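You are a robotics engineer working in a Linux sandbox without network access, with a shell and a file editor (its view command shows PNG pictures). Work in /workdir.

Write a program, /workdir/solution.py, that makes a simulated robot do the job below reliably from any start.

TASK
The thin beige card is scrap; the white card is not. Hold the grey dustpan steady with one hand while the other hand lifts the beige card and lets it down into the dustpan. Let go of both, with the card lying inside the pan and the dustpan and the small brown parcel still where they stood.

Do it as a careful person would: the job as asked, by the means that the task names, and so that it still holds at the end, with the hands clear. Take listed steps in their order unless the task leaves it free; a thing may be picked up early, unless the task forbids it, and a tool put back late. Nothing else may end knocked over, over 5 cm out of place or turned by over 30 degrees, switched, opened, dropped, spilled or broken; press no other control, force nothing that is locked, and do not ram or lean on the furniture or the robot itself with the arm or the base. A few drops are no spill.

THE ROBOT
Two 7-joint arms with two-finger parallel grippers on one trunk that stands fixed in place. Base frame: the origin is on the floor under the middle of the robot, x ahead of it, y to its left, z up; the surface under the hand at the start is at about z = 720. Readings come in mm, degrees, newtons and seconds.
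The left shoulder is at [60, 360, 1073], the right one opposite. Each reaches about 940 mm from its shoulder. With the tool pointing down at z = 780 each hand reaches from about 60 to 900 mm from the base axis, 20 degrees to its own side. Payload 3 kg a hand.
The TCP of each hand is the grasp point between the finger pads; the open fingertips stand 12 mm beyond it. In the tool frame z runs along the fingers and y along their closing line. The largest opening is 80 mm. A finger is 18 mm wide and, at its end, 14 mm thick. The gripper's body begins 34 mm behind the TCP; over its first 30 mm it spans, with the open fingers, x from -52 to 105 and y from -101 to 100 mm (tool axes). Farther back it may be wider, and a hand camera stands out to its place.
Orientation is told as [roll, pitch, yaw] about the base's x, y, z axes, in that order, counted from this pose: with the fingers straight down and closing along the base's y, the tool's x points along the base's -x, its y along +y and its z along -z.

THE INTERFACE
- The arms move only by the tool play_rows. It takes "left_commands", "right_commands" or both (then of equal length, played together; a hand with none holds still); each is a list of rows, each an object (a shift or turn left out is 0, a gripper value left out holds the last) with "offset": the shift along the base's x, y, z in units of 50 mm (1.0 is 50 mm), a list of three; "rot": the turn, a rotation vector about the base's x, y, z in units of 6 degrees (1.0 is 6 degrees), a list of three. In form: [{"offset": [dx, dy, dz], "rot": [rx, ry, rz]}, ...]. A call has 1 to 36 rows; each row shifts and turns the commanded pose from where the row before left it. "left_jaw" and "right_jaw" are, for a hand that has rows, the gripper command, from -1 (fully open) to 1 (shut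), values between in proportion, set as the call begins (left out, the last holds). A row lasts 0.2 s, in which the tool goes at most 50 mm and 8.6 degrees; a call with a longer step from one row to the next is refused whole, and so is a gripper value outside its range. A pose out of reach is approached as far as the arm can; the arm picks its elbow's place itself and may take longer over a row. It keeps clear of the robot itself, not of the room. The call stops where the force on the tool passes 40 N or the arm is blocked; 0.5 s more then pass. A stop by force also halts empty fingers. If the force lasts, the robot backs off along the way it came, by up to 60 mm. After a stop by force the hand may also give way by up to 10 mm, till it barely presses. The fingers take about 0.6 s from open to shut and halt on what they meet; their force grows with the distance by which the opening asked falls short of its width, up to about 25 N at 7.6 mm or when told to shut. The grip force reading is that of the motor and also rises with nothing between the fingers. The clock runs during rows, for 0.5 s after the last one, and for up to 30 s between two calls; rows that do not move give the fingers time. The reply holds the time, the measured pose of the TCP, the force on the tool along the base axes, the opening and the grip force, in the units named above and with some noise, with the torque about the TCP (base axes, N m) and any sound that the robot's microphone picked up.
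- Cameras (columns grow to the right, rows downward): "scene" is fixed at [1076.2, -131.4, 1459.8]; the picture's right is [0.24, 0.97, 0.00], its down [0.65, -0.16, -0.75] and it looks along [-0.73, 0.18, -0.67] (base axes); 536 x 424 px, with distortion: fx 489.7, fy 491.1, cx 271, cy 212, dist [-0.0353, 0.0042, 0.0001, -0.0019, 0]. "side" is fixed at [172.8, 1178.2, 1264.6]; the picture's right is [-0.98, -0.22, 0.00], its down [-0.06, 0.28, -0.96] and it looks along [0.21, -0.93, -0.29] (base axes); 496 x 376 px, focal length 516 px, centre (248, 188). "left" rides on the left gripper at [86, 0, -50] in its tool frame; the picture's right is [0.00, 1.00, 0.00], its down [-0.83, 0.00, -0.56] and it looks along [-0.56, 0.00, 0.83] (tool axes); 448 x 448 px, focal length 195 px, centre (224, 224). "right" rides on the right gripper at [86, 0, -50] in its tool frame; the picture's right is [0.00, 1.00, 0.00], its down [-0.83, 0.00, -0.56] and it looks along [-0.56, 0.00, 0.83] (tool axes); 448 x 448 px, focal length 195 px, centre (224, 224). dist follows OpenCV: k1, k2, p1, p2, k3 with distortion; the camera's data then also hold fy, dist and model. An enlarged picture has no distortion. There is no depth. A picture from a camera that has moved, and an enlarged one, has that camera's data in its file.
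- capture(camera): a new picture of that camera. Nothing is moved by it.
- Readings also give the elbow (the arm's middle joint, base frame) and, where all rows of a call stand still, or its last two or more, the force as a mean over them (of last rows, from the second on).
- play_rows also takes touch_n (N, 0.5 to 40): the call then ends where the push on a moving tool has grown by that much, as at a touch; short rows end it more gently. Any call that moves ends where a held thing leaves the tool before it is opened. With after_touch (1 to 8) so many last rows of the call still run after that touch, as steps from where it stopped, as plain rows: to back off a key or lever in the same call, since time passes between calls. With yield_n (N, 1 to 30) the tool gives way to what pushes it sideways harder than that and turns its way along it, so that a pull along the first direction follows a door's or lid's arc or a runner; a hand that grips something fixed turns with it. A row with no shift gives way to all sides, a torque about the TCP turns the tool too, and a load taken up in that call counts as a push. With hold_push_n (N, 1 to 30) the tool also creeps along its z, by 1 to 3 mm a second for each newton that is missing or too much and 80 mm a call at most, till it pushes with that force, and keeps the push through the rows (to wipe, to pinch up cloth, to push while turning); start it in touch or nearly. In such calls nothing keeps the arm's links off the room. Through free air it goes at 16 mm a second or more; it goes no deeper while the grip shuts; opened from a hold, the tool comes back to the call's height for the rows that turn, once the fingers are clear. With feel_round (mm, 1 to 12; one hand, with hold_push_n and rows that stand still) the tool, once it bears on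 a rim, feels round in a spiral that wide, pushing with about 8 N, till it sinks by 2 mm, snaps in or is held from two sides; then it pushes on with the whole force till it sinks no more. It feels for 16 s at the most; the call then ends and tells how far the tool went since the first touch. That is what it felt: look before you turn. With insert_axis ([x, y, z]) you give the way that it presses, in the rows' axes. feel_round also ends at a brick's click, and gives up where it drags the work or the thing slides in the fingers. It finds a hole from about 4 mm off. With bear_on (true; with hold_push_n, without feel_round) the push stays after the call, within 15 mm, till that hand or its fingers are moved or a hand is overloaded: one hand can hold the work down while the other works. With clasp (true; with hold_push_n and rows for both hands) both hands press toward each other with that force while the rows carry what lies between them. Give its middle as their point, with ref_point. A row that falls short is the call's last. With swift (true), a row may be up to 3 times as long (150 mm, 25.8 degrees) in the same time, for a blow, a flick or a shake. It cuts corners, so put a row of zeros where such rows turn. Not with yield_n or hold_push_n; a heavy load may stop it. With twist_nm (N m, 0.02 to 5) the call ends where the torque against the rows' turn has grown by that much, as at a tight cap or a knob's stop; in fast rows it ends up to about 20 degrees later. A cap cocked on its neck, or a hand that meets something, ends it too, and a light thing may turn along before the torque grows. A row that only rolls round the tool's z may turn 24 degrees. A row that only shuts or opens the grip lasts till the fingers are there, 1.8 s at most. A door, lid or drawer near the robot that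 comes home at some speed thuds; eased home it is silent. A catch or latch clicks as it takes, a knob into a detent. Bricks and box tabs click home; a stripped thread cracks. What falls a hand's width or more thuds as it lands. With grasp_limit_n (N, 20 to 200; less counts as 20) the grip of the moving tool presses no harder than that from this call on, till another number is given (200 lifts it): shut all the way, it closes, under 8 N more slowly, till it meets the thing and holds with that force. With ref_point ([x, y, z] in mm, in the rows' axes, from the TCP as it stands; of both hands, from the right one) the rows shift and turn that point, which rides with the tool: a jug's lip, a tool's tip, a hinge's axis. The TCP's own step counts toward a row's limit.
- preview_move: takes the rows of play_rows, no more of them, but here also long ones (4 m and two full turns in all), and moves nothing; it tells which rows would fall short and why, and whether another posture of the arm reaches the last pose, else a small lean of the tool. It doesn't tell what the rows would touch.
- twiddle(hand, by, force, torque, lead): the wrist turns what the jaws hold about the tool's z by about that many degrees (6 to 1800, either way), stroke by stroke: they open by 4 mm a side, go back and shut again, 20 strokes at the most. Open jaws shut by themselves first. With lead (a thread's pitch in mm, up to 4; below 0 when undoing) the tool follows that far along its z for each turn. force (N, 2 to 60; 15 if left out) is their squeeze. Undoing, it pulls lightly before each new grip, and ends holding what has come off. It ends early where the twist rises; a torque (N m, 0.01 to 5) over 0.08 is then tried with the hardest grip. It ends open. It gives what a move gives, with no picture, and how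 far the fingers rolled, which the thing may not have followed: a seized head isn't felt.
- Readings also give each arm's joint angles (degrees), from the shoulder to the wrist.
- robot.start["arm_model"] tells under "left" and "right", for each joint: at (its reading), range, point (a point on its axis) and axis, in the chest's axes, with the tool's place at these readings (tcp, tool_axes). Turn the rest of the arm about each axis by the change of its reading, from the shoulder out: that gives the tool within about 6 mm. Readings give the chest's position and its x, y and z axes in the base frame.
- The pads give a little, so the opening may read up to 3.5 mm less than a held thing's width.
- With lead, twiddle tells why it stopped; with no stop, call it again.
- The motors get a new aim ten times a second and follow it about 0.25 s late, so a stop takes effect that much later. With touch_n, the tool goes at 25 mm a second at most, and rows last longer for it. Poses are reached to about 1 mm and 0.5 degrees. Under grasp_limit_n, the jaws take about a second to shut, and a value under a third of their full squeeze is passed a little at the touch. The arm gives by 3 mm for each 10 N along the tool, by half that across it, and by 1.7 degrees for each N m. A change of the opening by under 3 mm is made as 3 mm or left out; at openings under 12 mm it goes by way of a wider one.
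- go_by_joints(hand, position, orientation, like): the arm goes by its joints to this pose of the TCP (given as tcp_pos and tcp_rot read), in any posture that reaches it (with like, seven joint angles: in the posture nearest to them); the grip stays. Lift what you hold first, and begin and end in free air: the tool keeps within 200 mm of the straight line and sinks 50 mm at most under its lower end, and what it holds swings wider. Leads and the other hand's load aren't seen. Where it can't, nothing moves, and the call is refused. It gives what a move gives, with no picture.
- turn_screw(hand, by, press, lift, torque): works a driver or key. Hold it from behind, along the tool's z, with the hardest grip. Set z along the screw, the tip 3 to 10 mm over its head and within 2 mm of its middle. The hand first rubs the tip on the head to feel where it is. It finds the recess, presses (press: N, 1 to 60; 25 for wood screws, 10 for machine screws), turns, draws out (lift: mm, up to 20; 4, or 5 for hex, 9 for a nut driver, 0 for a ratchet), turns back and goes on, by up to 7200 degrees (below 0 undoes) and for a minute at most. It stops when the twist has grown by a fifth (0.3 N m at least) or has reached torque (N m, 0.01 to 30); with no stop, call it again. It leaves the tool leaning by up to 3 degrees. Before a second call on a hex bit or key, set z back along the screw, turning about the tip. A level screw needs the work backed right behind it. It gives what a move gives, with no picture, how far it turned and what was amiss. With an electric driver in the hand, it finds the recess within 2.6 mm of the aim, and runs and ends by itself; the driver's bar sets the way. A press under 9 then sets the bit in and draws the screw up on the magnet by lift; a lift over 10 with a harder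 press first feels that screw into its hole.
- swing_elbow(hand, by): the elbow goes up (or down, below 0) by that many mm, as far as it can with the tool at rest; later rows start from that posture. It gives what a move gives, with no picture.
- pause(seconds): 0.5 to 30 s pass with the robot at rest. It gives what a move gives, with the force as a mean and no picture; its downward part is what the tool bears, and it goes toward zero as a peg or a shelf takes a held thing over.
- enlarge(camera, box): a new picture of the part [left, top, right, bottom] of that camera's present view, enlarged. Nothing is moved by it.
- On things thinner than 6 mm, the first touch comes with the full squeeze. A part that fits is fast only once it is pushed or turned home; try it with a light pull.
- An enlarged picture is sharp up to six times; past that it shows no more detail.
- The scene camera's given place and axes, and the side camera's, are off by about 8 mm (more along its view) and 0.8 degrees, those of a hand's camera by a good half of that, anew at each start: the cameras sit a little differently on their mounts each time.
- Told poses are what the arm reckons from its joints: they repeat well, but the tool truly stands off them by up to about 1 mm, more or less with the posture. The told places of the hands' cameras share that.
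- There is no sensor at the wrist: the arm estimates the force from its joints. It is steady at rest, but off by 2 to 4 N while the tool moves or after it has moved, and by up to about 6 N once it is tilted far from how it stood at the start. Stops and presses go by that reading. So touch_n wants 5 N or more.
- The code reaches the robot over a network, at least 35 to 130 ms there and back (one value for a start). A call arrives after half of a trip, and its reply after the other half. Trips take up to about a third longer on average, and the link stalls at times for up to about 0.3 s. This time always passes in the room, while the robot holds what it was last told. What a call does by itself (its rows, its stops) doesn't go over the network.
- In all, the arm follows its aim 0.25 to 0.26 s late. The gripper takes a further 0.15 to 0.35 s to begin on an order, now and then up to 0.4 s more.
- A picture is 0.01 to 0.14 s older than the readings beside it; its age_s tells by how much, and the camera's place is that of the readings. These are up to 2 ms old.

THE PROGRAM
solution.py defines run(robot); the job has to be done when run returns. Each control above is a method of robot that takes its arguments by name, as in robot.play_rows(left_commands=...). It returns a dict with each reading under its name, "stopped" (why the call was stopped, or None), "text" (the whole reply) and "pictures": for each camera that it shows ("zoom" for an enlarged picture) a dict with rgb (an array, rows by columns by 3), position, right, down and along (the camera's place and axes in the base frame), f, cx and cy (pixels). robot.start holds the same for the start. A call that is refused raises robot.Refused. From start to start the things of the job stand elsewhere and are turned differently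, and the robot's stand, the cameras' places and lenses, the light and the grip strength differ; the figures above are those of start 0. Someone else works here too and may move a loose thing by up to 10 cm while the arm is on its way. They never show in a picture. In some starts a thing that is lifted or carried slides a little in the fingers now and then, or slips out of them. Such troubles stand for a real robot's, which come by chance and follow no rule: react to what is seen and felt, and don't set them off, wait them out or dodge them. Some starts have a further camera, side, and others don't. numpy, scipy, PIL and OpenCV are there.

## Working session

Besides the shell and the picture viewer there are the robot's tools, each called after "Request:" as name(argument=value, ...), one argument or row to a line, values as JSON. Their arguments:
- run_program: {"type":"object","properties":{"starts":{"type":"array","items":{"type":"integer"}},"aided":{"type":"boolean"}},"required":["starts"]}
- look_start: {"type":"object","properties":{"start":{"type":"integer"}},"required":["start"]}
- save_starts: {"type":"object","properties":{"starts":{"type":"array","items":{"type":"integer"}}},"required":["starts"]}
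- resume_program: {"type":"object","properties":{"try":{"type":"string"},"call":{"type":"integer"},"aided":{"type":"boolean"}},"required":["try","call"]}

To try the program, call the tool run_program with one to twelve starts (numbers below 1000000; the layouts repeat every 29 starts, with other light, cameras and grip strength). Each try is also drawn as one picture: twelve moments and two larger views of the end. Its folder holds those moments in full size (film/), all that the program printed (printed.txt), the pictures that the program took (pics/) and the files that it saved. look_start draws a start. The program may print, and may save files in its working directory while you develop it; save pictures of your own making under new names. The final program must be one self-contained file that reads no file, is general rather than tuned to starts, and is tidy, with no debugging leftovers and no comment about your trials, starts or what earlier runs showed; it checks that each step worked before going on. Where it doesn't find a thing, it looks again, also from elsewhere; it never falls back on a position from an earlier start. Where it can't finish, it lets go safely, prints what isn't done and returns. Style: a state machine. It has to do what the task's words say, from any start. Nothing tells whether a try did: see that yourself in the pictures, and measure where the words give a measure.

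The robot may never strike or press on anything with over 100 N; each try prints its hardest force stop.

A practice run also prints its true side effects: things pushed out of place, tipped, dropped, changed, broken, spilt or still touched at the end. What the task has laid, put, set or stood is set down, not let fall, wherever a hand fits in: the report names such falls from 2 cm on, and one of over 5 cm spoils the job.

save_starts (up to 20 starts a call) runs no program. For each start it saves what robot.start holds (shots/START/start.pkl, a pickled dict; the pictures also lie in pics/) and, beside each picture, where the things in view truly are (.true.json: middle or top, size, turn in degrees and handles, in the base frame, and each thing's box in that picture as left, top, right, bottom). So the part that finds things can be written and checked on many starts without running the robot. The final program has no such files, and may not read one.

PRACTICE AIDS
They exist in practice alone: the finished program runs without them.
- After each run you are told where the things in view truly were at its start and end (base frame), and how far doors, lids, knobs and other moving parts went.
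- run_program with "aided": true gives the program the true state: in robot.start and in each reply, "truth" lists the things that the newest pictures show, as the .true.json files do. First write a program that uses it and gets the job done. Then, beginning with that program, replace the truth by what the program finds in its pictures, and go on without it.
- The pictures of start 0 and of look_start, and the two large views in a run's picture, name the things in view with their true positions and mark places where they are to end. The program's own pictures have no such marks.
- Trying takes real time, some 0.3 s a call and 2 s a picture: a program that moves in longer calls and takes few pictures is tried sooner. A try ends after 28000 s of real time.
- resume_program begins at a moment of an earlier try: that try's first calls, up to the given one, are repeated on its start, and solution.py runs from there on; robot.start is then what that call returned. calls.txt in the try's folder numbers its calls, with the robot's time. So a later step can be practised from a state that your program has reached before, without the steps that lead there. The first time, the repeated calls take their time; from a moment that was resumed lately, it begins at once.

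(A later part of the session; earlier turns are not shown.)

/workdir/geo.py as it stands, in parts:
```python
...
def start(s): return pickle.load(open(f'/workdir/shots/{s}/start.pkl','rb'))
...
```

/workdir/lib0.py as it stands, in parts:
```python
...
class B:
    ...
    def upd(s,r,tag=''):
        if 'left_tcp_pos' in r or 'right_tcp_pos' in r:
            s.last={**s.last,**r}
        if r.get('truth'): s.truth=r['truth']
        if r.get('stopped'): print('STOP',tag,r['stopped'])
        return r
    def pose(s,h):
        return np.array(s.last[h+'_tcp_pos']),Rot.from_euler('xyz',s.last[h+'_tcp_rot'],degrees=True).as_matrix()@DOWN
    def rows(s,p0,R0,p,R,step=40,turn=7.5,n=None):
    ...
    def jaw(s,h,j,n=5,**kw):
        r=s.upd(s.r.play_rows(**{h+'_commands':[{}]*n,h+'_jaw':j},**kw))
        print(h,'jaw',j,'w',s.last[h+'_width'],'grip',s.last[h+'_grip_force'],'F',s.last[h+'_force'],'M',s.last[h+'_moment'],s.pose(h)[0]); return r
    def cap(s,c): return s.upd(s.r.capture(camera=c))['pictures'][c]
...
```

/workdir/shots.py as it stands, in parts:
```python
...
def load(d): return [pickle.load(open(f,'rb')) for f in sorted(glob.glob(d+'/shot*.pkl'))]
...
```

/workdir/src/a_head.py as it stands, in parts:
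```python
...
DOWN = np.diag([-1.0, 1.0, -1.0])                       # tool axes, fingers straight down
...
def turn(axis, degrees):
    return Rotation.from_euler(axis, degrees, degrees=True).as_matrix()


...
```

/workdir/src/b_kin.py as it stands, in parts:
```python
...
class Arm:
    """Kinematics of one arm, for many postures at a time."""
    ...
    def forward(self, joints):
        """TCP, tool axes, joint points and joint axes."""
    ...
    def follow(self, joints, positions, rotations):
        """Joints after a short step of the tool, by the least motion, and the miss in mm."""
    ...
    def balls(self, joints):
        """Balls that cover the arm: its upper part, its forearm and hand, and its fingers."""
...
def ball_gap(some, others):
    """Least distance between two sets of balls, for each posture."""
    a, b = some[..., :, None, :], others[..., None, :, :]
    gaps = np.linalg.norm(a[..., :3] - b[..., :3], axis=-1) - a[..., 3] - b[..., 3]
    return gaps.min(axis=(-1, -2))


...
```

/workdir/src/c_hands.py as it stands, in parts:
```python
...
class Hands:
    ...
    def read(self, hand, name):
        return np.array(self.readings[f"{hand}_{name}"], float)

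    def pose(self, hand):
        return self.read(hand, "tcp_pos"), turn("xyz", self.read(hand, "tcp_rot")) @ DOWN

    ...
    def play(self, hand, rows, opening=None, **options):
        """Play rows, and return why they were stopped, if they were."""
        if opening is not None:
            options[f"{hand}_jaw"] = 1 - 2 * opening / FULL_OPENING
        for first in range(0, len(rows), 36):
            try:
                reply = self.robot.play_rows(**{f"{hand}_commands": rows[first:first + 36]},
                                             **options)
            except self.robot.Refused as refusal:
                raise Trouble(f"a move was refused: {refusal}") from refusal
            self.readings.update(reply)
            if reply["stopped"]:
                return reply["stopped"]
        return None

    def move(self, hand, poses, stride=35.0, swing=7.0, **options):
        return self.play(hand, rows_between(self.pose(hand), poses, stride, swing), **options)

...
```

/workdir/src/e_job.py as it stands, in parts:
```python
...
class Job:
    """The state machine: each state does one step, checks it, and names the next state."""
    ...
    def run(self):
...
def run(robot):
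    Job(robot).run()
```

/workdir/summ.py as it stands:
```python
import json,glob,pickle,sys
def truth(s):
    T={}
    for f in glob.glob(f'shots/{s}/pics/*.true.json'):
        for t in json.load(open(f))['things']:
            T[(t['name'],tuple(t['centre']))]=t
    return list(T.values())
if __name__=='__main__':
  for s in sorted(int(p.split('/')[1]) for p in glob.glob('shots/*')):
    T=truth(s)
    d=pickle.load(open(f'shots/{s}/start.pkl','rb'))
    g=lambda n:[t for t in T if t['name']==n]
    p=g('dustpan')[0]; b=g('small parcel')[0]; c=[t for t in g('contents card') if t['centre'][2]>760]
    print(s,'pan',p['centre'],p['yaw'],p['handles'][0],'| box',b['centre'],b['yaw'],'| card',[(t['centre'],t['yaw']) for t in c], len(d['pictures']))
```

```bash
cd /workdir && cat src/e_job.py
```

```text
# ---------------------------------------------------------------- the pieces of work

def overhead(x, y, z, yaw, tilt=0.0):
    return np.array([x, y, z], float), turn("z", yaw) @ turn("y", tilt) @ DOWN


LOOKOUTS = {"left": [overhead(390, 250, 1080, 0, 15), overhead(450, 170, 1060, -90),
                     overhead(470, 330, 1130, 0, 25), overhead(430, 60, 1100, 0, 20)],
            "right": [overhead(400, -300, 1080, 0, 15), overhead(450, -370, 1060, 90),
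                      overhead(480, -380, 1140, 0, 25), overhead(450, -170, 1120, 0, 20)]}

SLIDE_OPENING = 32.0        # between the two fingertips that slide the card
SLIDE_SPOT = 20.0           # they press this far beyond the card's middle
PINCH_PITCH = 15.0
FIRM_DEPTH = 22.0           # of the card between the fingers, for carrying it
BALANCE = 11.0              # the card's middle stays this far inside the parcel's edge
LAY_PITCH = 70.0
LAY_SLIP = 10.0             # the card's far side slips ahead as the card comes down
LAY_GAP = 4.0               # under the card's edge when the fingers begin to open

# Where the fingers cross the card's near side, their angle to it, and how far they go.
Grasp = collections.namedtuple("Grasp", "along skew depth")
Hold = collections.namedtuple("Hold", "spot axes opening width cost")
Lay = collections.namedtuple("Lay", "foot direction cost")


def holds():
    """Ways to hold the pan, in its own frame: by the handle, or else by a side wall."""
    for x, lean, roll, side in itertools.product((-105, -135), (-15, 0, 15, 28), (-12, 0, 12),
                                                 (0, 180)):
        if lean <= 0 or x < -120:
            axes = turn("x", roll) @ turn("y", -lean) @ turn("z", side) @ DOWN
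            yield Hold([x, 0, handle_height(x)], axes, 70.0, 2 * HANDLE_RADIUS,
                       0.4 * abs(roll) + side / 45)
    for y, lean in itertools.product((-PAN_SIDE, PAN_SIDE), (35, 45)):
        yield Hold([100, y, 23], turn("y", lean) @ DOWN, 36.0, 2.0, 12.0)


def holding(pan, hold):
    """Poses over the hold and at it."""
    position, rotation = to_world(pan, hold.spot), turn("z", pan[3]) @ hold.axes
    return [(position + UP * 55, rotation), (position, rotation)]


def sliding(card, shift, lean, side):
    """Poses to press two fingertips on the card, shift it, and leave it."""
    rotation = turn("z", card[3]) @ turn("y", lean) @ turn("z", side) @ DOWN
    corner = FINGER_HALF_WIDTH * np.sign(lean) * turn("z", card[3]) @ turn("y", lean)[:, 0]
    first = to_world(card, [SLIDE_SPOT, 0, 0.5]) - FINGERTIP * rotation[:, 2] - corner
    return [(position, rotation)
            for position in (first + UP * 60, first, first + shift, first + shift + UP * 60)]


def lower_fingertip(card, grasp):
    """Points across the lower finger's end as it comes up under the card."""
    direction = card[3] + grasp.skew
    middle = to_world(card, [-CARD_HALF[0], grasp.along, 0]) + grasp.depth * heading(direction)
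    return middle + np.outer(np.linspace(-1, 1, 7), FINGER_HALF_WIDTH * heading(direction + 90))


def deepest(card, parcel, along, skew, gap):
    """The deepest grasp at this spot that keeps the lower finger a gap from the parcel."""
    for depth in np.arange(FIRM_DEPTH, 0.0, -0.5):
        grasp = Grasp(along, skew, depth)
        if outside(parcel, PARCEL_HALF, lower_fingertip(card, grasp)).min() >= gap:
            break
    return grasp


def firm_grasp(card, parcel):
    """A square, deep grasp near the middle of the card's side, if it overhangs enough."""
    grasps = [deepest(card, parcel, along, 0.0, 3.0) for along in np.arange(-28.0, 29.0, 4.0)]
    best = max(grasps, key=lambda grasp: grasp.depth - 0.12 * abs(grasp.along))
    return best if best.depth >= FIRM_DEPTH - 4 else None


def pinching(card, grasp):
    """Poses to look from, to come from, and to pinch at; the lower finger tips the card up."""
    direction, pitch = card[3] + grasp.skew, np.radians(PINCH_PITCH)
    ahead, rotation = heading(direction), aimed(direction, PINCH_PITCH)
    tip = lower_fingertip(card, grasp).mean(axis=0)
    length = ((to_world(card, rectangle(CARD_HALF)) - tip) @ ahead).max()
    rise = min(length * np.sin(pitch), 25.0) + 1.5
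    position = tip + rotation @ [0, rise / np.cos(pitch), -FINGERTIP]
    lookout = position - 60 * heading(direction + 90) - 30 * ahead + UP * 100
    return [(lookout, aimed(direction, PINCH_PITCH + 30)),
            (position - (grasp.depth + 16) * ahead, rotation), (position, rotation)]


def turns(card, parcel):
    """Ways to take the card by its rim and turn it out over the edge for a firm grasp."""
    rims = [deepest(card, parcel, along, direction - card[3], 1.5)
            for along, direction in itertools.product((-44, -30), (15, 24, 33, 42))]
    for skew, y in itertools.product((18, 28, 38), (-66, -40)):
        spot = to_world(parcel, [BALANCE - PARCEL_HALF[0], y, 0])
        goal = np.array([spot[0], spot[1], card[2], skew])
        firm = firm_grasp(goal, parcel)
        for rim in rims if firm else ():
            rim = rim._replace(depth=min(rim.depth, 12.0))
            if (rim.depth >= 4 and abs(rim.skew) < 50
                    and outside(parcel, PARCEL_HALF, lower_fingertip(goal, rim)).min() >= 4):
                poses = pinching(card, rim) + pinching(goal, rim)[:0:-1] + pinching(goal, firm)[1:]
                yield rim, goal, poses, 0.05 * (abs(rim.skew) + skew) + 0.3 * (12 - rim.depth)


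def held_card(grasp):
    """Points of the firmly held card in tool axes."""
    xs = np.linspace(-CARD_HALF[1], CARD_HALF[1], 4) - grasp.along
    zs = np.linspace(0, 2 * CARD_HALF[0], 3) - grasp.depth + FINGERTIP
    return np.array([[x, 0, z] for x in xs for z in zs])


def leaning(lay, grasp, slope, opening, rest):
    """The pose in which the card stands on its far side and leans on the lower finger.

    rest is the distance of the card's near side from that finger's end.
    """
    rotation = aimed(lay.direction, LAY_PITCH)
    contact = lay.foot + aimed(lay.direction, slope) @ [grasp.along, 0, -2 * CARD_HALF[0]]
    return contact + rotation @ [0, opening / 2, rest - FINGERTIP], rotation


def laying(lay, grasp):
    """Poses over the pan, with the card's far side just over the floor, and with the card low."""
    position, rotation = leaning(lay, grasp, LAY_PITCH, 0, grasp.depth)
    return [(position + UP * 60, rotation), (position + UP * LAY_GAP, rotation),
            leaning(lay, grasp, 23, FULL_OPENING, 19)]


def lays(pan, grasp):
    """Places in the pan for the card's far side, with room for the card and the hand."""
    for direction in pan[3] + np.arange(0.0, 360.0, 15.0):
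        ahead, across = heading(direction), heading(direction + 90)
        card = np.array([side * CARD_HALF[1] * across - back * ahead
                         for side in (-1, 1) for back in (-LAY_SLIP, 2 * CARD_HALF[0])])
        hand = np.array([(grasp.along + side) * across - 150 * ahead for side in (-30, 30)])
        spots = []
        for x, y in itertools.product(range(-20, 126, 10), range(-100, 101, 10)):
            foot = to_world(pan, [x, y, PAN_FLOOR])
            margin = min(floor_margin(pan, foot + card), floor_margin(pan, foot + hand, 230))
            if margin >= 14:
                spots.append((min(margin, 32), foot))
        picks = {max(range(len(spots)), key=lambda i: 3 * spots[i][0] + spots[i][1] @ heading(d))
                 for d in pan[3] + np.array([0, 180])} if spots else ()
        for margin, foot in (spots[i] for i in picks):
            yield Lay(foot, direction, 0.25 * (32 - margin))


# ---------------------------------------------------------------- the job

class Job:
    """The state machine: each state does one step, checks it, and names the next state."""

    def __init__(self, robot):
        self.hands = Hands(robot)
        self.eyes = Eyes(robot, self.hands)
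        self.pan = self.parcel = self.card = None
        self.hold = self.grasp = self.lay = None
        self.empty_force = None

    def blocks(self):
        blocks = [] if self.pan is None else pan_blocks(self.pan)
        blocks += [] if self.parcel is None else [parcel_block(self.parcel)]
        return blocks + ([] if self.card is None or self.grasp else [card_block(self.card)])

    def pan_has_moved(self, tolerance, hand="right"):
        before, self.pan = self.pan, self.eyes.pan(hand, hand=="left")
        return apart(before, self.pan, 140.0) > tolerance

    def card_has_moved(self, tolerance):
        card, parcel = self.card, self.parcel
        self.parcel, self.card = self.eyes.card("left")
        return max(apart(card, self.card), apart(parcel, self.parcel)) > tolerance

    def has_card(self):
        return self.hands.read("left", "grip_force") > 1.12 * self.empty_force

    def survey(self):
        for k in (0, 1):
            for hand in ("left", "right"):
                self.hands.travel(hand, [[LOOKOUTS[hand][k]]], self.blocks())
            self.pan = self.eyes.pan("right", True)
            self.parcel, self.card = self.eyes.card("left", True)
        self.empty_force = self.hands.grip("left", 0)[1]
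        self.hands.grip("left", FULL_OPENING)
        return self.hold_pan

    def crowding(self, options):
        """For each hold, the cost of the left hand's work beside it."""
        hands, blocks = self.hands, self.blocks()
        card = np.append(to_world(self.parcel, [BALANCE - PARCEL_HALF[0], -50, PARCEL_HEIGHT]), 35)
        grasp = Grasp(8.0, 0.0, FIRM_DEPTH)
        taking = hands.ways("left", [pinching(card, grasp)], blocks, alone=True, tries=40)[0]
        places = list(lays(self.pan, grasp))
        ways = hands.ways("left", [laying(lay, grasp) for lay in places], blocks,
                          joints=taking.postures[0], alone=True)
        lay_costs = np.array([way.cost % UNSAFE + way.cost // 100 + places[way.index].cost
                              for way in ways])
        at_lay = hands.balls("left", np.array([way.postures[-1] for way in ways]))
        at_parcel = hands.balls("left", taking.postures)
        costs = np.zeros(len(options))
        for way in hands.ways("right", [holding(self.pan, hold) for hold in options], blocks,
                              alone=True):
            balls = hands.balls("right", way.postures[-1:])
            gaps = np.minimum(ball_gap(balls, at_lay), ball_gap(balls, at_parcel).min())
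            costs[way.index] = (lay_costs + 110 * np.maximum(0, 1 - gaps / 65) ** 2).min()
        return costs

    def hold_pan(self):
        hands = self.hands
        options = list(holds())
        extra = self.crowding(options) + [hold.cost for hold in options]
        hold = options[hands.travel("right", [holding(self.pan, hold) for hold in options],
                                    self.blocks(), extra=extra)]
        log("hold", hold.spot, yaw_and_tilt(hold.axes))
        hands.grip("right", hold.opening)
        if self.pan_has_moved(15.0):
            return self.hold_pan
        hands.reach("right", holding(self.pan, hold), stride=12.0)
        if self.pan_has_moved(7.0, "left"):
            hands.shift("right", UP * 55, stride=15.0)
            return self.hold_pan
        log("grip", hands.grip("right", 0, grasp_limit_n=20), hands.read("right", "force"))
        self.hold = hold
        return self.choose_step

    def choose_step(self):
        if firm_grasp(self.card, self.parcel) and self.card[3] > 10:
            return self.pinch_card
        if any(turns(self.card, self.parcel)):
            return self.turn_card
        return self.slide_card

    def slide_card(self):
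        hands = self.hands
        x, y, _ = to_local(self.parcel, self.card[:3])
        shift = turn("z", self.parcel[3]) @ [BALANCE - PARCEL_HALF[0] - x,
                                             np.clip(y, -35, -5) - y, 0]
        options = list(itertools.product((0, 15, 28), (0, 180)))
        works = [sliding(self.card, shift, *option) for option in options]
        option = options[hands.travel("left", works, self.blocks(), opening=SLIDE_OPENING)]
        if self.card_has_moved(8.0):
            return self.choose_step
        position, rotation = sliding(self.card, shift, *option)[1]
        hands.reach("left", [(position + UP * 12, rotation)], stride=15.0)
        hands.reach("left", [(position + UP * 3, rotation)], stride=2.0)
        if self.card_has_moved(6.0):
            hands.shift("left", UP * 57, stride=15.0)
            return self.choose_step
        hands.play("left", [STILL] * 2)
        free = hands.read("left", "force")[2]
        count = int(np.ceil(np.linalg.norm(shift) / 10))
        stroke = rows_between((np.zeros(3), DOWN), [(shift / count, DOWN)], 1.5, 1.0) + [STILL] * 2
        for _ in range(count + 40):
            push = hands.read("left", "force")[2] - free
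            log(" push", round(push, 1), round(hands.pose("left")[0][2] - position[2], 1))
            if count == 0 or hands.pose("left")[0][2] < position[2] - 4:
                break
            if push < 1.8 or push > 4.8:
                hands.play("left", [{"offset": [0, 0, np.sign(push - 3) * 0.4 / 50]}] + [STILL] * 2)
            else:
                hands.play("left", stroke)
                count -= 1
        hands.shift("left", UP * 60, stride=10.0)
        self.card_has_moved(0.0)
        return self.choose_step

    def close_on_card(self, grasp):
        """From the lookout, go to the card and pinch it; False if it is not held then."""
        hands = self.hands
        poses = pinching(self.card, grasp)
        hands.reach("left", poses[1:2], stride=25.0)
        hands.reach("left", poses[2:], within=2.0, stride=8.0)
        if self.card_has_moved(5.0):
            hands.reach("left", poses[1::-1], stride=15.0)
            return False
        log("pinched", grasp, hands.grip("left", 0), self.empty_force)
        self.eyes.note("pinched")
        if self.has_card():
            return True
        hands.grip("left", FULL_OPENING)
        hands.reach("left", poses[1::-1], stride=15.0)
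        self.card_has_moved(0.0)
        return False

    def turn_card(self):
        hands = self.hands
        options = list(turns(self.card, self.parcel))
        rim, goal, _, _ = options[hands.travel(
            "left", [option[2] for option in options], self.blocks(),
            extra=[option[3] for option in options], opening=FULL_OPENING)]
        if self.card_has_moved(10.0):
            return self.choose_step
        rim = deepest(self.card, self.parcel, rim.along, rim.skew, 1.5)
        rim = rim._replace(depth=min(rim.depth, 12.0))
        if self.close_on_card(rim):
            lookout, back, release = pinching(goal, rim)
            hands.reach("left", [release], within=2.0, stride=8.0, swing=4.0)
            self.eyes.note("turned")
            hands.grip("left", FULL_OPENING)
            hands.reach("left", [(back[0] - 10 * back[1][:, 2], back[1]), lookout], stride=15.0)
            self.card_has_moved(0.0)
            log("goal", goal, self.card)
        return self.choose_step

    def pinch_card(self):
        hands = self.hands
        hands.travel("left", [pinching(self.card, firm_grasp(self.card, self.parcel))],
                     self.blocks(), opening=FULL_OPENING)
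        moved = self.card_has_moved(10.0)
        grasp = firm_grasp(self.card, self.parcel)
        if moved or grasp is None or not self.close_on_card(grasp):
            return self.choose_step
        self.grasp = grasp
        position, rotation = hands.pose("left")
        hands.reach("left", [(position + UP * 25, rotation),
                             (position + UP * 70 - 50 * heading(self.parcel[3] + 90), rotation)],
                    stride=20.0)
        return self.carry_card

    def carry_card(self):
        options = list(lays(self.pan, self.grasp))
        self.lay = options[self.hands.travel(
            "left", [laying(lay, self.grasp) for lay in options], self.blocks(),
            held_card(self.grasp), [lay.cost for lay in options])]
        log("lay", to_local(self.pan, self.lay.foot), self.lay.direction, self.hands.read("left", "grip_force"))
        self.eyes.note("carried")
        return self.lay_card

    def lay_card(self):
        hands, lay, grasp = self.hands, self.lay, self.grasp
        down = laying(lay, grasp)[1]
        hands.reach("left", [(down[0] + UP * 12, down[1])], stride=15.0)
        log("down", hands.move("left", [down], stride=2.0, touch_n=5.0))
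        self.eyes.note("down")
        self.grasp = None
        for opening, slope, rest in ((24, 61, 25), (52, 50, 25), (FULL_OPENING, 30, 20)):
            hands.grip("left", opening)
            self.eyes.note("open")
            hands.move("left", [leaning(lay, grasp, slope, opening, rest)], stride=4.0)
        hands.move("left", laying(lay, grasp)[2:], stride=4.0)
        self.eyes.note("low")
        hands.shift("left", -14 * heading(lay.direction), stride=3.0)
        self.eyes.note("off")
        hands.shift("left", UP * 110, stride=25.0)
        self.card_has_moved(0.0)
        log("RESULT margin", floor_margin(self.pan, to_world(self.card, rectangle(CARD_HALF))))
        return self.let_go

    def let_go(self):
        hands = self.hands
        hands.grip("right", self.hold.opening)
        hands.shift("right", UP * 55, stride=15.0)
        for hand in ("left", "right"):
            hands.travel(hand, [[LOOKOUTS[hand][0]]], self.blocks(), opening=FULL_OPENING)
        self.eyes.pan("right", True)
        self.eyes.note("end")
        return None

    def run(self):
        state = self.survey
        for _ in range(30):
            log("STATE", state.__name__, self.hands.readings["t"])
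            state = state()
            if state is None:
                break


def run(robot):
    Job(robot).run()
```

```bash
cd /workdir && cat off.py plan4.py shots.py lg.sh geo.py && nproc && free -g && ls runs | head -40
```

```text
import sys,time,pickle,glob
src=''.join(open(f'/workdir/src/{n}.py').read() for n in ('a_head','b_kin','c_hands','e_job'))
exec(src)
def log(*a): pass
from geo import start
from summ import truth
np.set_printoptions(precision=0,suppress=True,linewidth=200)
import sys,time
src=''.join(open(f'src/{n}.py').read() for n in ('a_head','b_kin','c_hands','e_job'))
exec(src)
def log(*a): pass
from geo import start
np.set_printoptions(precision=0,suppress=True,linewidth=200)
class R: pass
r=R(); r.start=start(0); H=Hands(r)
for h in H.arms:
    for q,m in rehearse(H.arms[h],H.arms[h].zero,[[HOME[h]]]): pass
    H.readings[h+'_joint angles']=q[0]
D=[10,20,25,30,40,50,60,70,80,90]
print('        ',D)
for px in (400,450,500):
  for py in (200,250,300):
    parcel=np.array([px,py,720,0.]); blocks=[parcel_block(parcel)]
    for y in (-45,):
        works=[]
        for d in D:
            p=np.array([px-75-12.5,py+y,839.]); Rr=aimed(d,15)
            works.append([(p-70*heading(d+90)-30*heading(d)+UP*100,aimed(d,40)),(p-35*heading(d),Rr),(p,Rr)])
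        W=sorted(H.ways('left',works,blocks,alone=True,tries=30),key=lambda w:w.index)
        def g(w):
            tr,fo,fi=H.arms['left'].balls(w.postures[-1:])
            return f"{min(w.cost,999):.0f}/{H.arms['left'].slack(w.postures).min():.0f}/{block_gap(fo,blocks)[0]:.0f}"
        print(px,py,y,' '.join(g(w) for w in W))
import pickle,glob,sys,cv2,numpy as np
def load(d): return [pickle.load(open(f,'rb')) for f in sorted(glob.glob(d+'/shot*.pkl'))]
def sheet(ims,cols,sz,out):
    o=[]
    for im,label in ims:
        h,w=im.shape[:2]; k=min(sz/w,sz/h); im=cv2.resize(im,None,fx=k,fy=k,interpolation=cv2.INTER_AREA if k<1 else cv2.INTER_CUBIC)
        c=np.zeros((sz,sz,3),np.uint8); c[:im.shape[0],:im.shape[1]]=im[:sz,:sz]; cv2.putText(c,label,(4,14),0,.45,(255,255,0),1); o.append(c)
    while len(o)%cols: o.append(np.zeros_like(o[0]))
    cv2.imwrite(out,np.vstack([np.hstack(o[i:i+cols]) for i in range(0,len(o),cols)])[:,:,::-1])
if __name__=='__main__':
    S=load(sys.argv[1])
    sheet([(p['rgb'],f"{i} {s['cam']} {s['tag']}") for i,s in enumerate(S) if s['cam']!='scene' for p in s['pics'][:int(sys.argv[2])]],6,280,'viz/shots.png')
for d in "$@"; do echo "== $d"; sed 's/np.float64//g; s/  */ /g; s/\.0\b//g' $d/log.txt | grep -v "${SKIP:-^T pan}" | cut -c1-${W:-190}; tail -1 $d/printed.txt 2>/dev/null; done
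import numpy as np,cv2,pickle,json
def project(p,P):
    P=np.asarray(P,float); d=P-np.asarray(p['position'])
    z=d@np.asarray(p['along']); x=d@np.asarray(p['right'])/z; y=d@np.asarray(p['down'])/z
    if 'dist' in p and p['dist'] is not None:
        k1,k2,p1,p2,k3=p['dist']; r=x*x+y*y; g=1+k1*r+k2*r*r+k3*r**3
        x,y=x*g+2*p1*x*y+p2*(r+2*x*x),y*g+p1*(r+2*y*y)+2*p2*x*y
    return np.stack([p['f']*x+p['cx'],p.get('fy',p['f'])*y+p['cy']],-1),z
def ortho(p,z,xr,yr,res=1.0):
    xs=np.arange(xr[1],xr[0],-res); ys=np.arange(yr[1],yr[0],-res)
    X,Y=np.meshgrid(xs,ys,indexing='ij')
    uv,d=project(p,np.stack([X,Y,np.full_like(X,z)],-1))
    uv[d<10]=-100
    return cv2.remap(p['rgb'],(uv[...,0]-.5).astype('f4'),(uv[...,1]-.5).astype('f4'),cv2.INTER_CUBIC)
def grid(im,xr,yr,res,step=100):
    im=im.copy()
    for x in range(int(np.ceil(xr[0]/step))*step,int(xr[1]),step):
        r=int((xr[1]-x)/res); cv2.line(im,(0,r),(im.shape[1],r),(0,255,255),1); cv2.putText(im,str(x),(2,r-2),0,.4,(0,255,255),1)
    for y in range(int(np.ceil(yr[0]/step))*step,int(yr[1]),step):
        c=int((yr[1]-y)/res); cv2.line(im,(c,0),(c,im.shape[0]),(0,255,255),1); cv2.putText(im,str(y),(c+2,12),0,.4,(0,255,255),1)
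    return im
def start(s): return pickle.load(open(f'/workdir/shots/{s}/start.pkl','rb'))
def loadpic(f):
    p=json.load(open(f[:-4]+'.json')); p['rgb']=cv2.imread(f)[:,:,::-1].copy()
    for k in('position','right','down','along'): p[k]=np.array(p[k])
    return p
2
               total        used        free      shared  buff/cache   available
Mem:               3           0           3           0           0           3
Swap:              0           0           0
003_start0
004_start1
004_start10
004_start12
004_start15
004_start18
004_start2
004_start21
004_start5
004_start6
004_start9
005_start10
005_start7
005_start9
006_start7
007_start10
007_start7
008_start10
008_start7
008_start9
009_start17
009_start18
009_start21
009_start22
009_start28
009_start32
010_start28
```

```bash
cd /workdir && python3 -c "
exec(open('off.py').read())
import json
T=truth(0)
print(type(T))
for k,t in (T.items() if isinstance(T,dict) else enumerate(T)): print(k, {a:b for a,b in t.items()})
" | cut -c1-400 | head -30
```

```text
<class 'list'>
0 {'name': 'dustpan', 'centre': [449.0, -194.0, 752.0], 'size': [343.0, 245.0, 64.0], 'yaw': 2.0, 'tilt': 0, 'foot_top_z': [720.0, 784.0], 'handles': [[331.0, -198.0, 769.0]], 'box': [0, 99, 22, 138]}
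1 {'name': 'contents card', 'centre': [400.0, 294.0, 820.0], 'size': [120.0, 75.0, 1.0], 'yaw': -90.0, 'tilt': 0, 'foot_top_z': [820.0, 821.0]}
2 {'name': 'red-ink marker pen', 'centre': [635.0, 348.0, 730.0], 'size': [20.0, 20.0, 123.0], 'yaw': 168.0, 'tilt': 90, 'foot_top_z': [720.0, 740.0], 'box': [261, 110, 291, 171]}
3 {'name': 'marker cap', 'centre': [687.0, 337.0, 731.0], 'size': [21.0, 21.0, 48.0], 'yaw': 168.0, 'tilt': 90, 'foot_top_z': [720.0, 741.0], 'box': [254, 167, 272, 195]}
4 {'name': 'polythene sleeve', 'centre': [660.0, 200.0, 720.0], 'corners': [[759.0, 135.0, 720.0], [751.0, 275.0, 720.0], [562.0, 265.0, 720.0], [569.0, 125.0, 720.0]], 'top_z': 720.0, 'own_corners': [[562.0, 265.0, 720.0], [569.0, 125.0, 720.0], [759.0, 135.0, 720.0], [751.0, 275.0, 720.0]], 'lies_open': 1.0, 'box': [132, 100, 227, 212]}
5 {'name': 'small parcel', 'centre': [450.0, 300.0, 770.0], 'size': [200.0, 150.0, 100.0], 'yaw': -90.0, 'tilt': 0, 'foot_top_z': [720.0, 820.0], 'box': [150, 0, 376, 69]}
6 {'name': 'contents card', 'centre': [660.0, 450.0, 720.0], 'size': [120.0, 75.0, 1.0], 'yaw': -104.0, 'tilt': 0, 'foot_top_z': [720.0, 721.0], 'box': [286, 135, 368, 192]}
7 {'name': 'sponge', 'centre': [610.0, 40.0, 736.0], 'corners': [[659.0, 62.0, 723.0], [571.0, 77.0, 723.0], [561.0, 18.0, 737.0], [649.0, 3.0, 749.0]], 'top_z': 752.0, 'box': [41, 97, 109, 171]}
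8 {'name': 'sealer arm', 'centre': [970.0, 272.0, 875.0], 'handles': [[970.0, 371.0, 938.0]], 'moves': 'turns', 'axis': [-1.0, 0.0, 0.0], 'pivot': [970.0, 110.0, 799.0], 'now': -24.0, 'shut_open': [-24.0, 0.0], 'box': [150, 301, 309, 396]}
9 {'name': 'cushion machine switch', 'centre': [895.0, -370.0, 844.0], 'moves': 'turns', 'axis': [0.0, -1.0, 0.0], 'pivot': [895.0, -370.0, 842.0], 'now': -10.0, 'shut_open': [-10.0, 10.0]}
10 {'name': 'tape dispenser lever', 'centre': [930.0, -191.0, 888.0], 'handles': [[935.0, -200.0, 905.0]], 'moves': 'turns', 'axis': [0.0, -1.0, 0.0], 'pivot': [900.0, -172.0, 780.0], 'now': -0.0, 'shut_open': [0.0, 65.0], 'box': [0, 293, 17, 322]}
11 {'name': 'sealer timer dial', 'centre': [915.0, 125.0, 754.0], 'handles': [[912.0, 125.0, 754.0]], 'moves': 'turns', 'axis': [1.0, 0.0, 0.0], 'pivot': [927.0, 125.0, 754.0], 'now': 0.0, 'shut_open': [0.0, 120.0], 'box': [158, 270, 169, 281]}
12 {'name': 'postal scale tare button', 'centre': [796.0, 522.0, 739.0], 'handles': [[796.0, 522.0, 741.0]], 'moves': 'slides', 'axis': [0.0, 0.0, -1.0], 'now': -0.0, 'shut_open': [0.0, 2.0], 'box': [339, 229, 349, 236]}
13 {'name': 'heat sealer', 'centre': [904.0, 260.0, 767.0], 'size': [340.0, 218.0, 95.0], 'yaw': -90.0, 'tilt': 0, 'foot_top_z': [720.0, 815.0], 'box': [144, 228, 292, 319]}
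14 {'name': 'cotton wick', 'centre': [885.0, -7.0, 783.0], 'corners': [[885.0, -21.0, 826.0], [885.0, -4.0, 793.0], [885.0, -4.0, 793.0], [885.0, -21.0, 826.0]], 'top_z': 826.0, 'box': [78, 264, 107, 295]}
15 {'name': 'bare tape core', 'centre': [910.0, -270.0, 755.0], 'size': [29.0, 29.0, 70.0], 'yaw': -90.0, 'tilt': 0, 'foot_top_z': [720.0, 790.0], 'box': [0, 259, 13, 279]}
```

```bash
cd /workdir && cat summ.py && cat > fake.py <<'EOF'
"""Offline dry run of the job's planning on a kinematic stand-in for the robot."""
exec(open('/workdir/off.py').read())
class Refused(Exception): pass
class Fake:
    Refused=Refused
    def __init__(s,n,move=None):
        s.start=start(n); s.arms={h:Arm(s.start,h) for h in('left','right')}
        s.q={h:np.array(s.start[h+'_joint angles'],float)[None] for h in s.arms}
        s.w={'left':80.,'right':80.}; s.t=0; s.held=None; s.move=move; s.mingap=1e9
        T=truth(n); g=lambda nm:[t for t in T if t['name']==nm and (nm!='contents card' or t['centre'][2]>800)][0]
        p,b,c=g('dustpan'),g('small parcel'),g('contents card')
        s.pan=np.array([*p['centre'][:2],720,p['yaw']],float); s.parcel=np.array([*b['centre'][:2],720,0.]); s.card=np.array([*c['centre'][:2],820.5,0.])
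        if move is not None: s.card=s.parcel+[move[0],move[1],100.5,move[2]]
        s.pose={h:[a[0] for a in s.arms[h].forward(s.q[h])[:2]] for h in s.arms}
        s.start=dict(s.start); s.start.update(s.reply())
    def reply(s):
        r={'t':s.t,'stopped':None,'text':''}
        for h in s.arms:
            p,R=[a[0] for a in s.arms[h].forward(s.q[h])[:2]]
            f=0.
            if h=='left' and 20<s.w[h]<40: f=max(0,821-(p+12*R[:,2])[2]+9*abs(R[2,0]))*3
            r.update({h+'_tcp_pos':p,h+'_tcp_rot':Rotation.from_matrix(R@DOWN).as_euler('xyz',degrees=True),h+'_force':[0,0,f],h+'_width':s.w[h] if h=='left' or s.w[h]>1 else (22 if p[2]>755 else 3),h+'_grip_force':(30 if s.held is not None else 20)*(s.w[h]<1),h+'_joint angles':s.q[h][0]})
        return r
    def preview_move(s,**k): return {'text':'every row is in reach'}
    def play_rows(s,**k):
        for h in s.arms:
            if h+'_jaw' in k:
                s.w[h]=(1-k[h+'_jaw'])*40
                if h=='left':
                    p,R=s.pose[h]
                    if s.w[h]<1 and np.linalg.norm(p-s.card[:3])<90: s.held=(R.T@(s.card[:3]-p),R.T@turn('z',s.card[3]))
                    elif s.w[h]>1: 
                        if s.held is not None and s.card[2]<800: s.card[2]=723.5; s.card[:3]-=25*R[:,2]*[1,1,0]/np.linalg.norm(R[:2,2])
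                        elif s.held is not None: s.card[2]=820.5
                        s.held=None
            for row in k.get(h+'_commands',[]):
                p,R=s.pose[h]; d=np.array(row['offset'])*50
                if h=='left' and s.reply()['left_force'][2]>1: s.card[:2]+=d[:2]*.8
                s.pose[h]=[p+d,Rotation.from_rotvec(np.array(row.get('rot',[0,0,0]))*6.,degrees=True).as_matrix()@R]
                for _ in range(2): s.q[h],m=s.arms[h].follow(s.q[h],s.pose[h][0][None],s.pose[h][1][None])
                s.t+=.2
                s.mingap=min(s.mingap,ball_gap(*[np.concatenate(s.arms[a].balls(s.q[a]),1) for a in s.arms])[0])
                if h=='left' and s.held is not None:
                    p,R=s.pose[h]; A=R@s.held[1]; s.card=np.array([*(p+R@s.held[0]),np.degrees(np.arctan2(-A[0,1],A[1,1]))])
        s.t+=.5
        return s.reply()
class Eyes:
    def __init__(s,robot,hands): s.r=robot
    def pan(s,*a): return s.r.pan.copy()
    def card(s,*a): return s.r.parcel.copy(),s.r.card.copy()
    def note(s,*a): pass
LOG=[]
def log(*a): LOG.append(a)
def dry(n,move=None,verbose=False):
    LOG.clear(); r=Fake(n,move); t=time.process_time(); err=''
    j=Job(r)
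    try: j.run()
    except Trouble as e: err='FAIL '+str(e)
    st=''.join(a[1][0] for a in LOG if a[0]=='STATE')
    ways=[a for a in LOG if a[0]=='way']
    rq=[a[5] for a in ways if a[1]=='right']
    hold=j.hold
    print(n,'pan',r.pan[[0,1,3]],'parcel',r.parcel[:2],st,'costs',[int(a[3]) for a in ways if a[3]>6],'hold',None if hold is None else (hold.spot[:2],int(hold.cost)),rq[2] if len(rq)>2 else '','gap %.0f cpu %.0f'%(r.mingap,time.process_time()-t),err,flush=True)
    if verbose:
        for a in LOG: print(*a)
if __name__=='__main__':
    for n in map(int,sys.argv[1:]): dry(n)
EOF
export OMP_NUM_THREADS=1; (python3 fake.py $(seq 0 14) > /tmp/f1.txt 2>&1 &) ; python3 fake.py $(seq 15 28) > /tmp/f2.txt 2>&1; sleep 20; cat /tmp/f1.txt /tmp/f2.txt | sed 's/  */ /g; s/\. / /g; s/\.\]/]/g'
```

```text
import json,glob,pickle,sys
def truth(s):
    T={}
    for f in glob.glob(f'shots/{s}/pics/*.true.json'):
        for t in json.load(open(f))['things']:
            T[(t['name'],tuple(t['centre']))]=t
    return list(T.values())
if __name__=='__main__':
  for s in sorted(int(p.split('/')[1]) for p in glob.glob('shots/*')):
    T=truth(s)
    d=pickle.load(open(f'shots/{s}/start.pkl','rb'))
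    g=lambda n:[t for t in T if t['name']==n]
    p=g('dustpan')[0]; b=g('small parcel')[0]; c=[t for t in g('contents card') if t['centre'][2]>760]
    print(s,'pan',p['centre'],p['yaw'],p['handles'][0],'| box',b['centre'],b['yaw'],'| card',[(t['centre'],t['yaw']) for t in c], len(d['pictures']))
0 pan [ 449 -194 2] parcel [450 300] shctcpcll costs [9] hold ([-135, 0], 0) [ -56 38 65 164 -117 39 116] gap 20 cpu 12 
1 pan [ 431 -284 79] parcel [450 250] shctcpcll costs [] hold ([-135, 0], 0) [ 20 17 -24 155 72 23 -152] gap 31 cpu 11 
2 pan [ 458 -358 100] parcel [500 200] shctcpcll costs [] hold ([-135, 0], 0) [ 2 25 -19 139 43 32 -155] gap 28 cpu 11 
3 pan [ 468 -354 106] parcel [500 200] shctcpcll costs [] hold ([-135, 0], 0) [ 2 26 -18 135 39 34 -156] gap 27 cpu 11 
4 pan [ 409 -331 82] parcel [450 300] shctcpcll costs [] hold ([-135, 0], 0) [ 16 18 -29 155 66 26 -158] gap 32 cpu 11 
5 pan [ 384 -327 73] parcel [400 200] shctcpcll costs [] hold ([-135, 0], 0) [ 15 16 -36 159 78 38 -169] gap 95 cpu 11 
6 pan [ 501 -227 -12] parcel [500 250] shctcpcll costs [10] hold ([-135, 0], 8) [ 12 16 12 155 -151 22 9] gap 34 cpu 12 
7 pan [ 441 -291 -4] parcel [450 200] shctcpc costs [2548, 3377, 4674, 5117, 2548, 3177, 4482, 4571, 4792, 4930, 266281, 305283, 335642, 336086, 357118] hold ([100, -121.0], 12) [ 1 40 -7 111 4 64 -5] gap 147 cpu 15 FAIL there is no clear way for the left hand
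15 pan [ 436 -229 -10] parcel [450 250] shctcpcll costs [7, 7] hold ([-135, 0], 4) [ 85 18 -52 165 -73 5 116] gap 9 cpu 12 
16 pan [ 485 -246 -2] parcel [500 200] shctcpcll costs [] hold ([-135, 0], 4) [ 6 13 14 159 -146 23 -15] gap 49 cpu 12 
17 pan [ 519 -254 1] parcel [500 250] shctcpcll costs [] hold ([-135, 0], 4) [ 16 15 1 154 -156 18 -10] gap 49 cpu 12 
18 pan [ 453 -165 83] parcel [500 200] shctcpcll costs [6] hold ([-135, 0], 0) [ 35 19 -21 151 76 21 -141] gap 29 cpu 11 
19 pan [ 459 -363 88] parcel [450 250] shctcpcll costs [] hold ([-135, 0], 0) [ 4 23 -22 143 52 30 -153] gap 27 cpu 11 
20 pan [ 435 -314 98] parcel [450 300] shctcpcll costs [] hold ([-135, 0], 0) [ 13 22 -23 145 52 29 -156] gap 28 cpu 11 
21 pan [ 410 -252 -94] parcel [450 250] shctcpcll costs [6] hold ([100, 121.0], 12) [ -8 34 -4 130 69 51 21] gap 8 cpu 11 
Traceback (most recent call last):
 File "/workdir/fake.py", line 67, in <module>
 for n in map(int,sys.argv[1:]): dry(n)
 ~~~^^^
 File "/workdir/fake.py", line 55, in dry
 LOG.clear(); r=Fake(n,move); t=time.process_time(); err=''
 ~~~~^^^^^^^^
 File "/workdir/fake.py", line 11, in __init__
 p,b,c=g('dustpan'),g('small parcel'),g('contents card')
 ~^^^^^^^^^^^^^^^^
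 File "/workdir/fake.py", line 10, in <lambda>
 T=truth(n); g=lambda nm:[t for t in T if t['name']==nm and (nm!='contents card' or t['centre'][2]>800)][0]
 ~~~~~~~~~~~~~~~~~~~~~~~~~~~~~~~~~~~~~~~~~~~~~~~~~~~~~~~~~~~~~~~~~~~~~~~~~~~~~~~^^^
IndexError: list index out of range
```

```bash
cd /workdir && python3 - <<'EOF'
import re
s=open('fake.py').read()
s=s.replace("p,b,c=g('dustpan'),g('small parcel'),g('contents card')","p,b=g('dustpan'),g('small parcel'); c={'centre':np.array(b['centre'])+[-50,-6,0]}")
open('fake.py','w').write(s)
EOF
export OMP_NUM_THREADS=1; sleep 45; python3 fake.py $(seq 22 28) > /tmp/f2.txt 2>&1;  tail -n +9 /tmp/f1.txt | cat - /tmp/f2.txt | sed 's/  */ /g; s/\. / /g; s/\.\]/]/g' | cut -c1-250
```

```text
8 pan [ 458 -187 7] parcel [450 300] shctcpcll costs [7, 15] hold ([-135, 0], 0) [116 38 -54 157 161 16 -96] gap -6 cpu 11 
9 pan [ 380 -388 111] parcel [400 300] shctcpcll costs [] hold ([-135, 0], 0) [ 7 23 -27 144 43 33 -170] gap 38 cpu 11 
10 pan [ 467 -266 -85] parcel [450 300] shctcpcll costs [] hold ([100, -121.0], 12) [ -9 24 -9 152 66 50 3] gap 26 cpu 10 
11 pan [ 460 -252 5] parcel [450 200] shctcpcll costs [20] hold ([-135, 0], 4) [ 33 13 -7 159 147 13 -123] gap 13 cpu 12 
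12 pan [ 496 -272 86] parcel [500 250] shctcpcll costs [] hold ([-135, 0], 0) [ 20 24 -24 142 60 28 -145] gap 28 cpu 10 
Traceback (most recent call last):
 File "/workdir/fake.py", line 67, in <module>
 for n in map(int,sys.argv[1:]): dry(n)
 ~~~^^^
 File "/workdir/fake.py", line 55, in dry
 LOG.clear(); r=Fake(n,move); t=time.process_time(); err=''
 ~~~~^^^^^^^^
 File "/workdir/fake.py", line 11, in __init__
 p,b=g('dustpan'),g('small parcel'); c={'centre':np.array(b['centre'])+[-50,-6,0]}
 ~^^^^^^^^^^^^^^^^
 File "/workdir/fake.py", line 10, in <lambda>
 T=truth(n); g=lambda nm:[t for t in T if t['name']==nm and (nm!='contents card' or t['centre'][2]>800)][0]
 ~~~~~~~~~~~~~~~~~~~~~~~~~~~~~~~~~~~~~~~~~~~~~~~~~~~~~~~~~~~~~~~~~~~~~~~~~~~~~~~^^^
IndexError: list index out of range
```

```bash
cd /workdir && python3 - <<'EOF'
from summ import truth
for n in (13,22):
    print(n,[(t['name'],t['centre']) for t in truth(n) if t['name'] in('dustpan','small parcel','contents card')])
EOF
cat /tmp/f2.txt | tail -5; ls shots/13/pics shots/22/pics
```

```text
13 [('dustpan', [449.0, -281.0, 752.0]), ('contents card', [400.0, 244.0, 820.0]), ('small parcel', [450.0, 250.0, 770.0]), ('contents card', [660.0, 400.0, 720.0])]
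22 [('dustpan', [394.0, -401.0, 752.0]), ('contents card', [350.0, 294.0, 820.0])]
                     ~^^^^^^^^^^^^^^^^
  File "/workdir/fake.py", line 10, in <lambda>
    T=truth(n); g=lambda nm:[t for t in T if t['name']==nm and (nm!='contents card' or t['centre'][2]>800)][0]
                            ~~~~~~~~~~~~~~~~~~~~~~~~~~~~~~~~~~~~~~~~~~~~~~~~~~~~~~~~~~~~~~~~~~~~~~~~~~~~~~~^^^
IndexError: list index out of range
shots/13/pics:
000_left.json
000_left.png
000_left.true.json
000_right.json
000_right.png
000_right.true.json
000_scene.json
000_scene.png
000_scene.true.json
000_side.json
000_side.png
000_side.true.json

shots/22/pics:
000_left.json
000_left.png
000_left.true.json
000_right.json
000_right.png
000_right.true.json
000_scene.json
000_scene.png
000_scene.true.json
000_side.json
000_side.png
000_side.true.json
```

```bash
cd /workdir && python3 - <<'EOF'
s=open('fake.py').read()
s=s.replace("p,b=g('dustpan'),g('small parcel'); c={'centre':np.array(b['centre'])+[-50,-6,0]}","p=g('dustpan'); b=g('small parcel') if any(t['name']=='small parcel' for t in T) else {'centre':np.array(g('contents card')['centre'])+[50,6,0]}; c={'centre':np.array(b['centre'])+[-50,-6,0]}")
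open('fake.py','w').write(s)
EOF
export OMP_NUM_THREADS=1; python3 fake.py $(seq 22 28) > /tmp/f2.txt 2>&1;  tail -n +14 /tmp/f1.txt | cat - /tmp/f2.txt | sed 's/  */ /g; s/\. / /g; s/\.\]/]/g' | cut -c1-250
```

```text
13 pan [ 449 -281 102] parcel [450 250] shctcpcll costs [] hold ([-135, 0], 0) [ 13 22 -19 143 49 29 -153] gap 27 cpu 10 
14 pan [ 498 -228 -10] parcel [500 250] shctcpcll costs [11] hold ([-135, 0], 0) [-57 -55 126 154 130 19 -38] gap -50 cpu 11 
22 pan [ 394 -401 76] parcel [400 300] shctcpcll costs [] hold ([-135, 0], 0) [ 5 18 -31 154 63 27 -161] gap 43 cpu 11 
23 pan [ 488 -191 -3] parcel [500 300] shctcpcll costs [7] hold ([-135, 0], 4) [ 15 15 12 156 -86 21 112] gap 38 cpu 12 
24 pan [ 385 -291 71] parcel [400 250] shctcpcll costs [] hold ([-135, 0], 0) [ 25 15 -39 162 87 37 -168] gap 74 cpu 11 
25 pan [ 473 -267 85] parcel [500 250] shctcpcll costs [] hold ([-135, 0], 0) [ 24 22 -26 146 65 27 -147] gap 27 cpu 10 
26 pan [ 430 -335 80] parcel [450 200] shctcpcll costs [] hold ([-135, 0], 0) [ 14 19 -27 152 66 26 -155] gap 31 cpu 10 
27 pan [ 374 -364 68] parcel [400 250] shctcpcll costs [] hold ([-135, 0], 0) [ 10 16 -39 160 77 39 -170] gap 73 cpu 10 
28 pan [ 451 -257 -2] parcel [450 250] shctcpcll costs [11, 16] hold ([-135, 0], 0) [-59 -43 121 165 124 26 -52] gap -30 cpu 12 
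```

```bash
cd /workdir && python3 - <<'EOF'
from shots import *
np.set_printoptions(precision=0,suppress=True,linewidth=200)
for d in ('008_start7','009_start17','009_start28','010_start28','009_start21','008_start10','009_start18'):
    S=load('runs/'+d)
    print(d,[l.strip()[:150] for l in open('runs/'+d+'/log.txt') if l.startswith('hold')][:1])
    for s in S[-4:-3]:
        r=s['readings']; print('   ',s['tag'],*[np.array(r[k]) for k in('right_tcp_pos','right_tcp_rot','right_joint angles','right_elbow')])
    for s in S:
        if s['tag']=='down':
            r=s['readings']; print('   L',*[np.array(r[k]) for k in('left_tcp_pos','left_tcp_rot','left_joint angles','left_elbow')])
import pickle
m=pickle.load(open('shots/0/start.pkl','rb'))['arm_model']['right']
print(np.array(m['range']).tolist()); print(np.array(m['point']))
EOF
```

```text
008_start7 ['hold [-135, 0, 50.53] (np.float64(-180.0), array([ 0. ,  0.5, -0. ]))']
    off [ 306. -281.  770.] [  0.  28. 176.] [  17.    9.    2.  168. -155.   25.   -4.] [ 185. -320. 1372.]
   L [ 489. -362.  787.] [ 20.  -0. 176.] [  35.   86.   55.   45.  -52.   51. -116.] [ 283.  123. 1050.]
009_start17 ['hold [-135, 0, 50.53] (np.float64(0.0), array([0., 0., 0.]))']
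    off [ 384. -257.  771.] [ 0. -0.  1.] [ 16.  14.   0. 164.  -6.   2.  20.] [ 212. -317. 1359.]
   L [ 580. -301.  788.] [  20.   -0. -179.] [  29.   85.   53.   43.  -48.   52. -119.] [ 308.  149. 1049.]
009_start28 ['hold [-135, 0, 50.53] (np.float64(0.0), array([0.2, 0. , 0. ]))']
    card [ 316. -251.  771.] [12.  0. -2.] [ 16.  13.  17. 162.  99.   6. -64.] [ 194. -296. 1364.]
010_start28 ['hold [-135, 0, 50.53] (np.float64(0.0), array([0.2, 0. , 0. ]))']
    card [ 316. -252.  770.] [11. -0. -2.] [ 16.  13.  17. 162. 102.   5. -67.] [ 196. -296. 1363.]
009_start21 ['hold [100, -121.0, 23] (np.float64(0.0), array([0. , 0.8, 0. ]))']
    off [ 283. -343.  743.] [  0.  45. -94.] [ -5.  21. -11. 164.  84.  48.  -7.] [ 245. -390. 1340.]
   L [ 456. -283.  788.] [ 20.  -0. -93.] [ 30.  66.  45.  77. -74.  56.   4.] [ 302.  153. 1148.]
008_start10 ['hold [100, -121.0, 23] (np.float64(0.0), array([0. , 0.8, 0. ]))']
    off [ 355. -377.  742.] [  0.  45. -85.] [-13.  24.  -6. 152.  65.  49.   4.] [ 257. -413. 1328.]
   L [ 536. -285.  788.] [ 20.  -0. -85.] [ 35.  73.  40.  57. -66.  60.  -2.] [ 291.  132. 1105.]
009_start18 ['hold [-135, 0, 50.53] (np.float64(0.0), array([ 0. , -0.3,  0. ]))']
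    off [ 437. -299.  770.] [  0. -15.  83.] [  33.   19.  -18.  151.   75.   20. -141.] [ 223. -286. 1346.]
   L [ 488. -126.  788.] [ 20.   0. 173.] [  -2.   57.   48.  109.  -51.   26. -114.] [ 357.  310. 1199.]
[[-164.0, 164.0], [-99.0, 99.0], [-164.0, 164.0], [6.0, 174.0], [-164.0, 164.0], [-33.0, 179.0], [-209.0, 119.0]]
[[  60. -360.    0.]
 [  60. -360.    0.]
 [  39. -362.  315.]
 [ 120. -348.  321.]
 [ 470. -287.  155.]
 [ 470. -287.  155.]
 [ 557. -272.   48.]]
```

```bash
cd /workdir && ls runs/009_start17 runs/009_start17/film | head -60
```

```text
runs/009_start17:
calls.txt
film
film.png
log.txt
pics
printed.txt
shot01.pkl
shot02.pkl
shot03.pkl
shot04.pkl
shot05.pkl
shot06.pkl
shot07.pkl
shot08.pkl
shot09.pkl
shot10.pkl
shot11.pkl
shot12.pkl
shot13.pkl
shot14.pkl
shot15.pkl
shot16.pkl
shot17.pkl
shot18.pkl
shot19.pkl
shot20.pkl
shot21.pkl
shot22.pkl
shot23.pkl
shot24.pkl
solution.py

runs/009_start17/film:
00_0s.png
01_9s.png
02_23s.png
03_30s.png
04_41s.png
05_47s.png
06_58s.png
07_64s.png
08_75s.png
09_81s.png
10_97s.png
11_101s.png
```

```bash
cd /workdir && head -12 runs/009_start17/calls.txt | cut -c1-200; cat > e3.py <<'EOF'
exec(open('off.py').read())
from shots import load
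np.set_printoptions(precision=2,suppress=True,linewidth=200)
Q={'left':[],'right':[]}
for d in glob.glob('runs/*'):
    for s in load(d):
        if 'readings' not in s: continue
        for h in Q:
            q=np.array(s['readings'][h+'_joint angles'])
            if all(np.abs(q-p).max()>4 for p in Q[h]): Q[h].append(q)
for h in Q:
    A=Arm(start(0),h); q=np.array(Q[h])
    tcp,tool,points,axes=A.forward(q)
    J=np.concatenate([np.cross(axes,tcp[:,None]-points)/300,axes],2)
    N=np.array([np.linalg.svd(j.T)[2][-1] for j in J]); N*=np.sign(N[:,2:3])
    M=np.hstack([N*q/57.3,N])[:,[0,1,2,4,5,6,7,8,9,11,12,13]]
    u,s,v=np.linalg.svd(M/np.linalg.norm(M,axis=0)); print(h,len(q),s); w=v[-1]/np.linalg.norm(M,axis=0); w/=w[2]; print(w[:6],-w[6:]/w[:6]*57.3, np.std(M@w)*57.3)
    print(np.round((N*(q-A.zero)).sum(1)).astype(int))
EOF
python3 e3.py
```

```text
1 0.3 s preview_move
2 2.6 s play_rows
3 2.9 s preview_move
4 4.0 s play_rows
5 4.1 s capture
6 4.2 s enlarge
7 4.2 s capture
8 4.3 s enlarge
9 5.0 s preview_move
10 8.6 s play_rows
11 9.2 s preview_move
12 12.8 s play_rows
left 104 [2.49 1.48 1.18 0.96 0.79 0.54 0.38 0.31 0.28 0.15 0.07 0.06]
[ -1.85   5.     1.   -77.94 -70.38   8.26] [ 522.4    48.44 -972.4   -38.42  115.56  407.54] 167.79542322044057
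[-12 -13  -4   6   3   5  -1   1   4  25  14   7  27  62  65  62  63  64  -8  24  41  21   0  31  26  68  72  69  69  -3  -6  12  27  16  15  13  41  24  23  10   8  19  -3  -7  67  67  68  64  54
  -7  40  19   7  32 -20 -20 -18 -18 -17 -16 -21 -19 -18  57  59  56  59  41  14  35  54  40  25  60  63  63  57  59  73  19  77  76  77  36  68  61  64  65  70 -20  14  31   6 -17 -17   9   6   0
 -17  -6  -9  36  37   6]
right 28 [2.42 1.51 1.4  0.87 0.69 0.57 0.48 0.3  0.17 0.12 0.08 0.02]
[-0.9  12.45  1.   -3.04 -0.64 -1.05] [-689.02  -11.62  632.19  234.74  -93.58  772.55] 11.596498752874263
[ 16  12 -61 -71  -4   5  -2  -7  -2 -61 -59 -23  -1 -19 109   4  11  21 -37 -53  -5   6  -8 -13 -46 -61 -45 -65]
```

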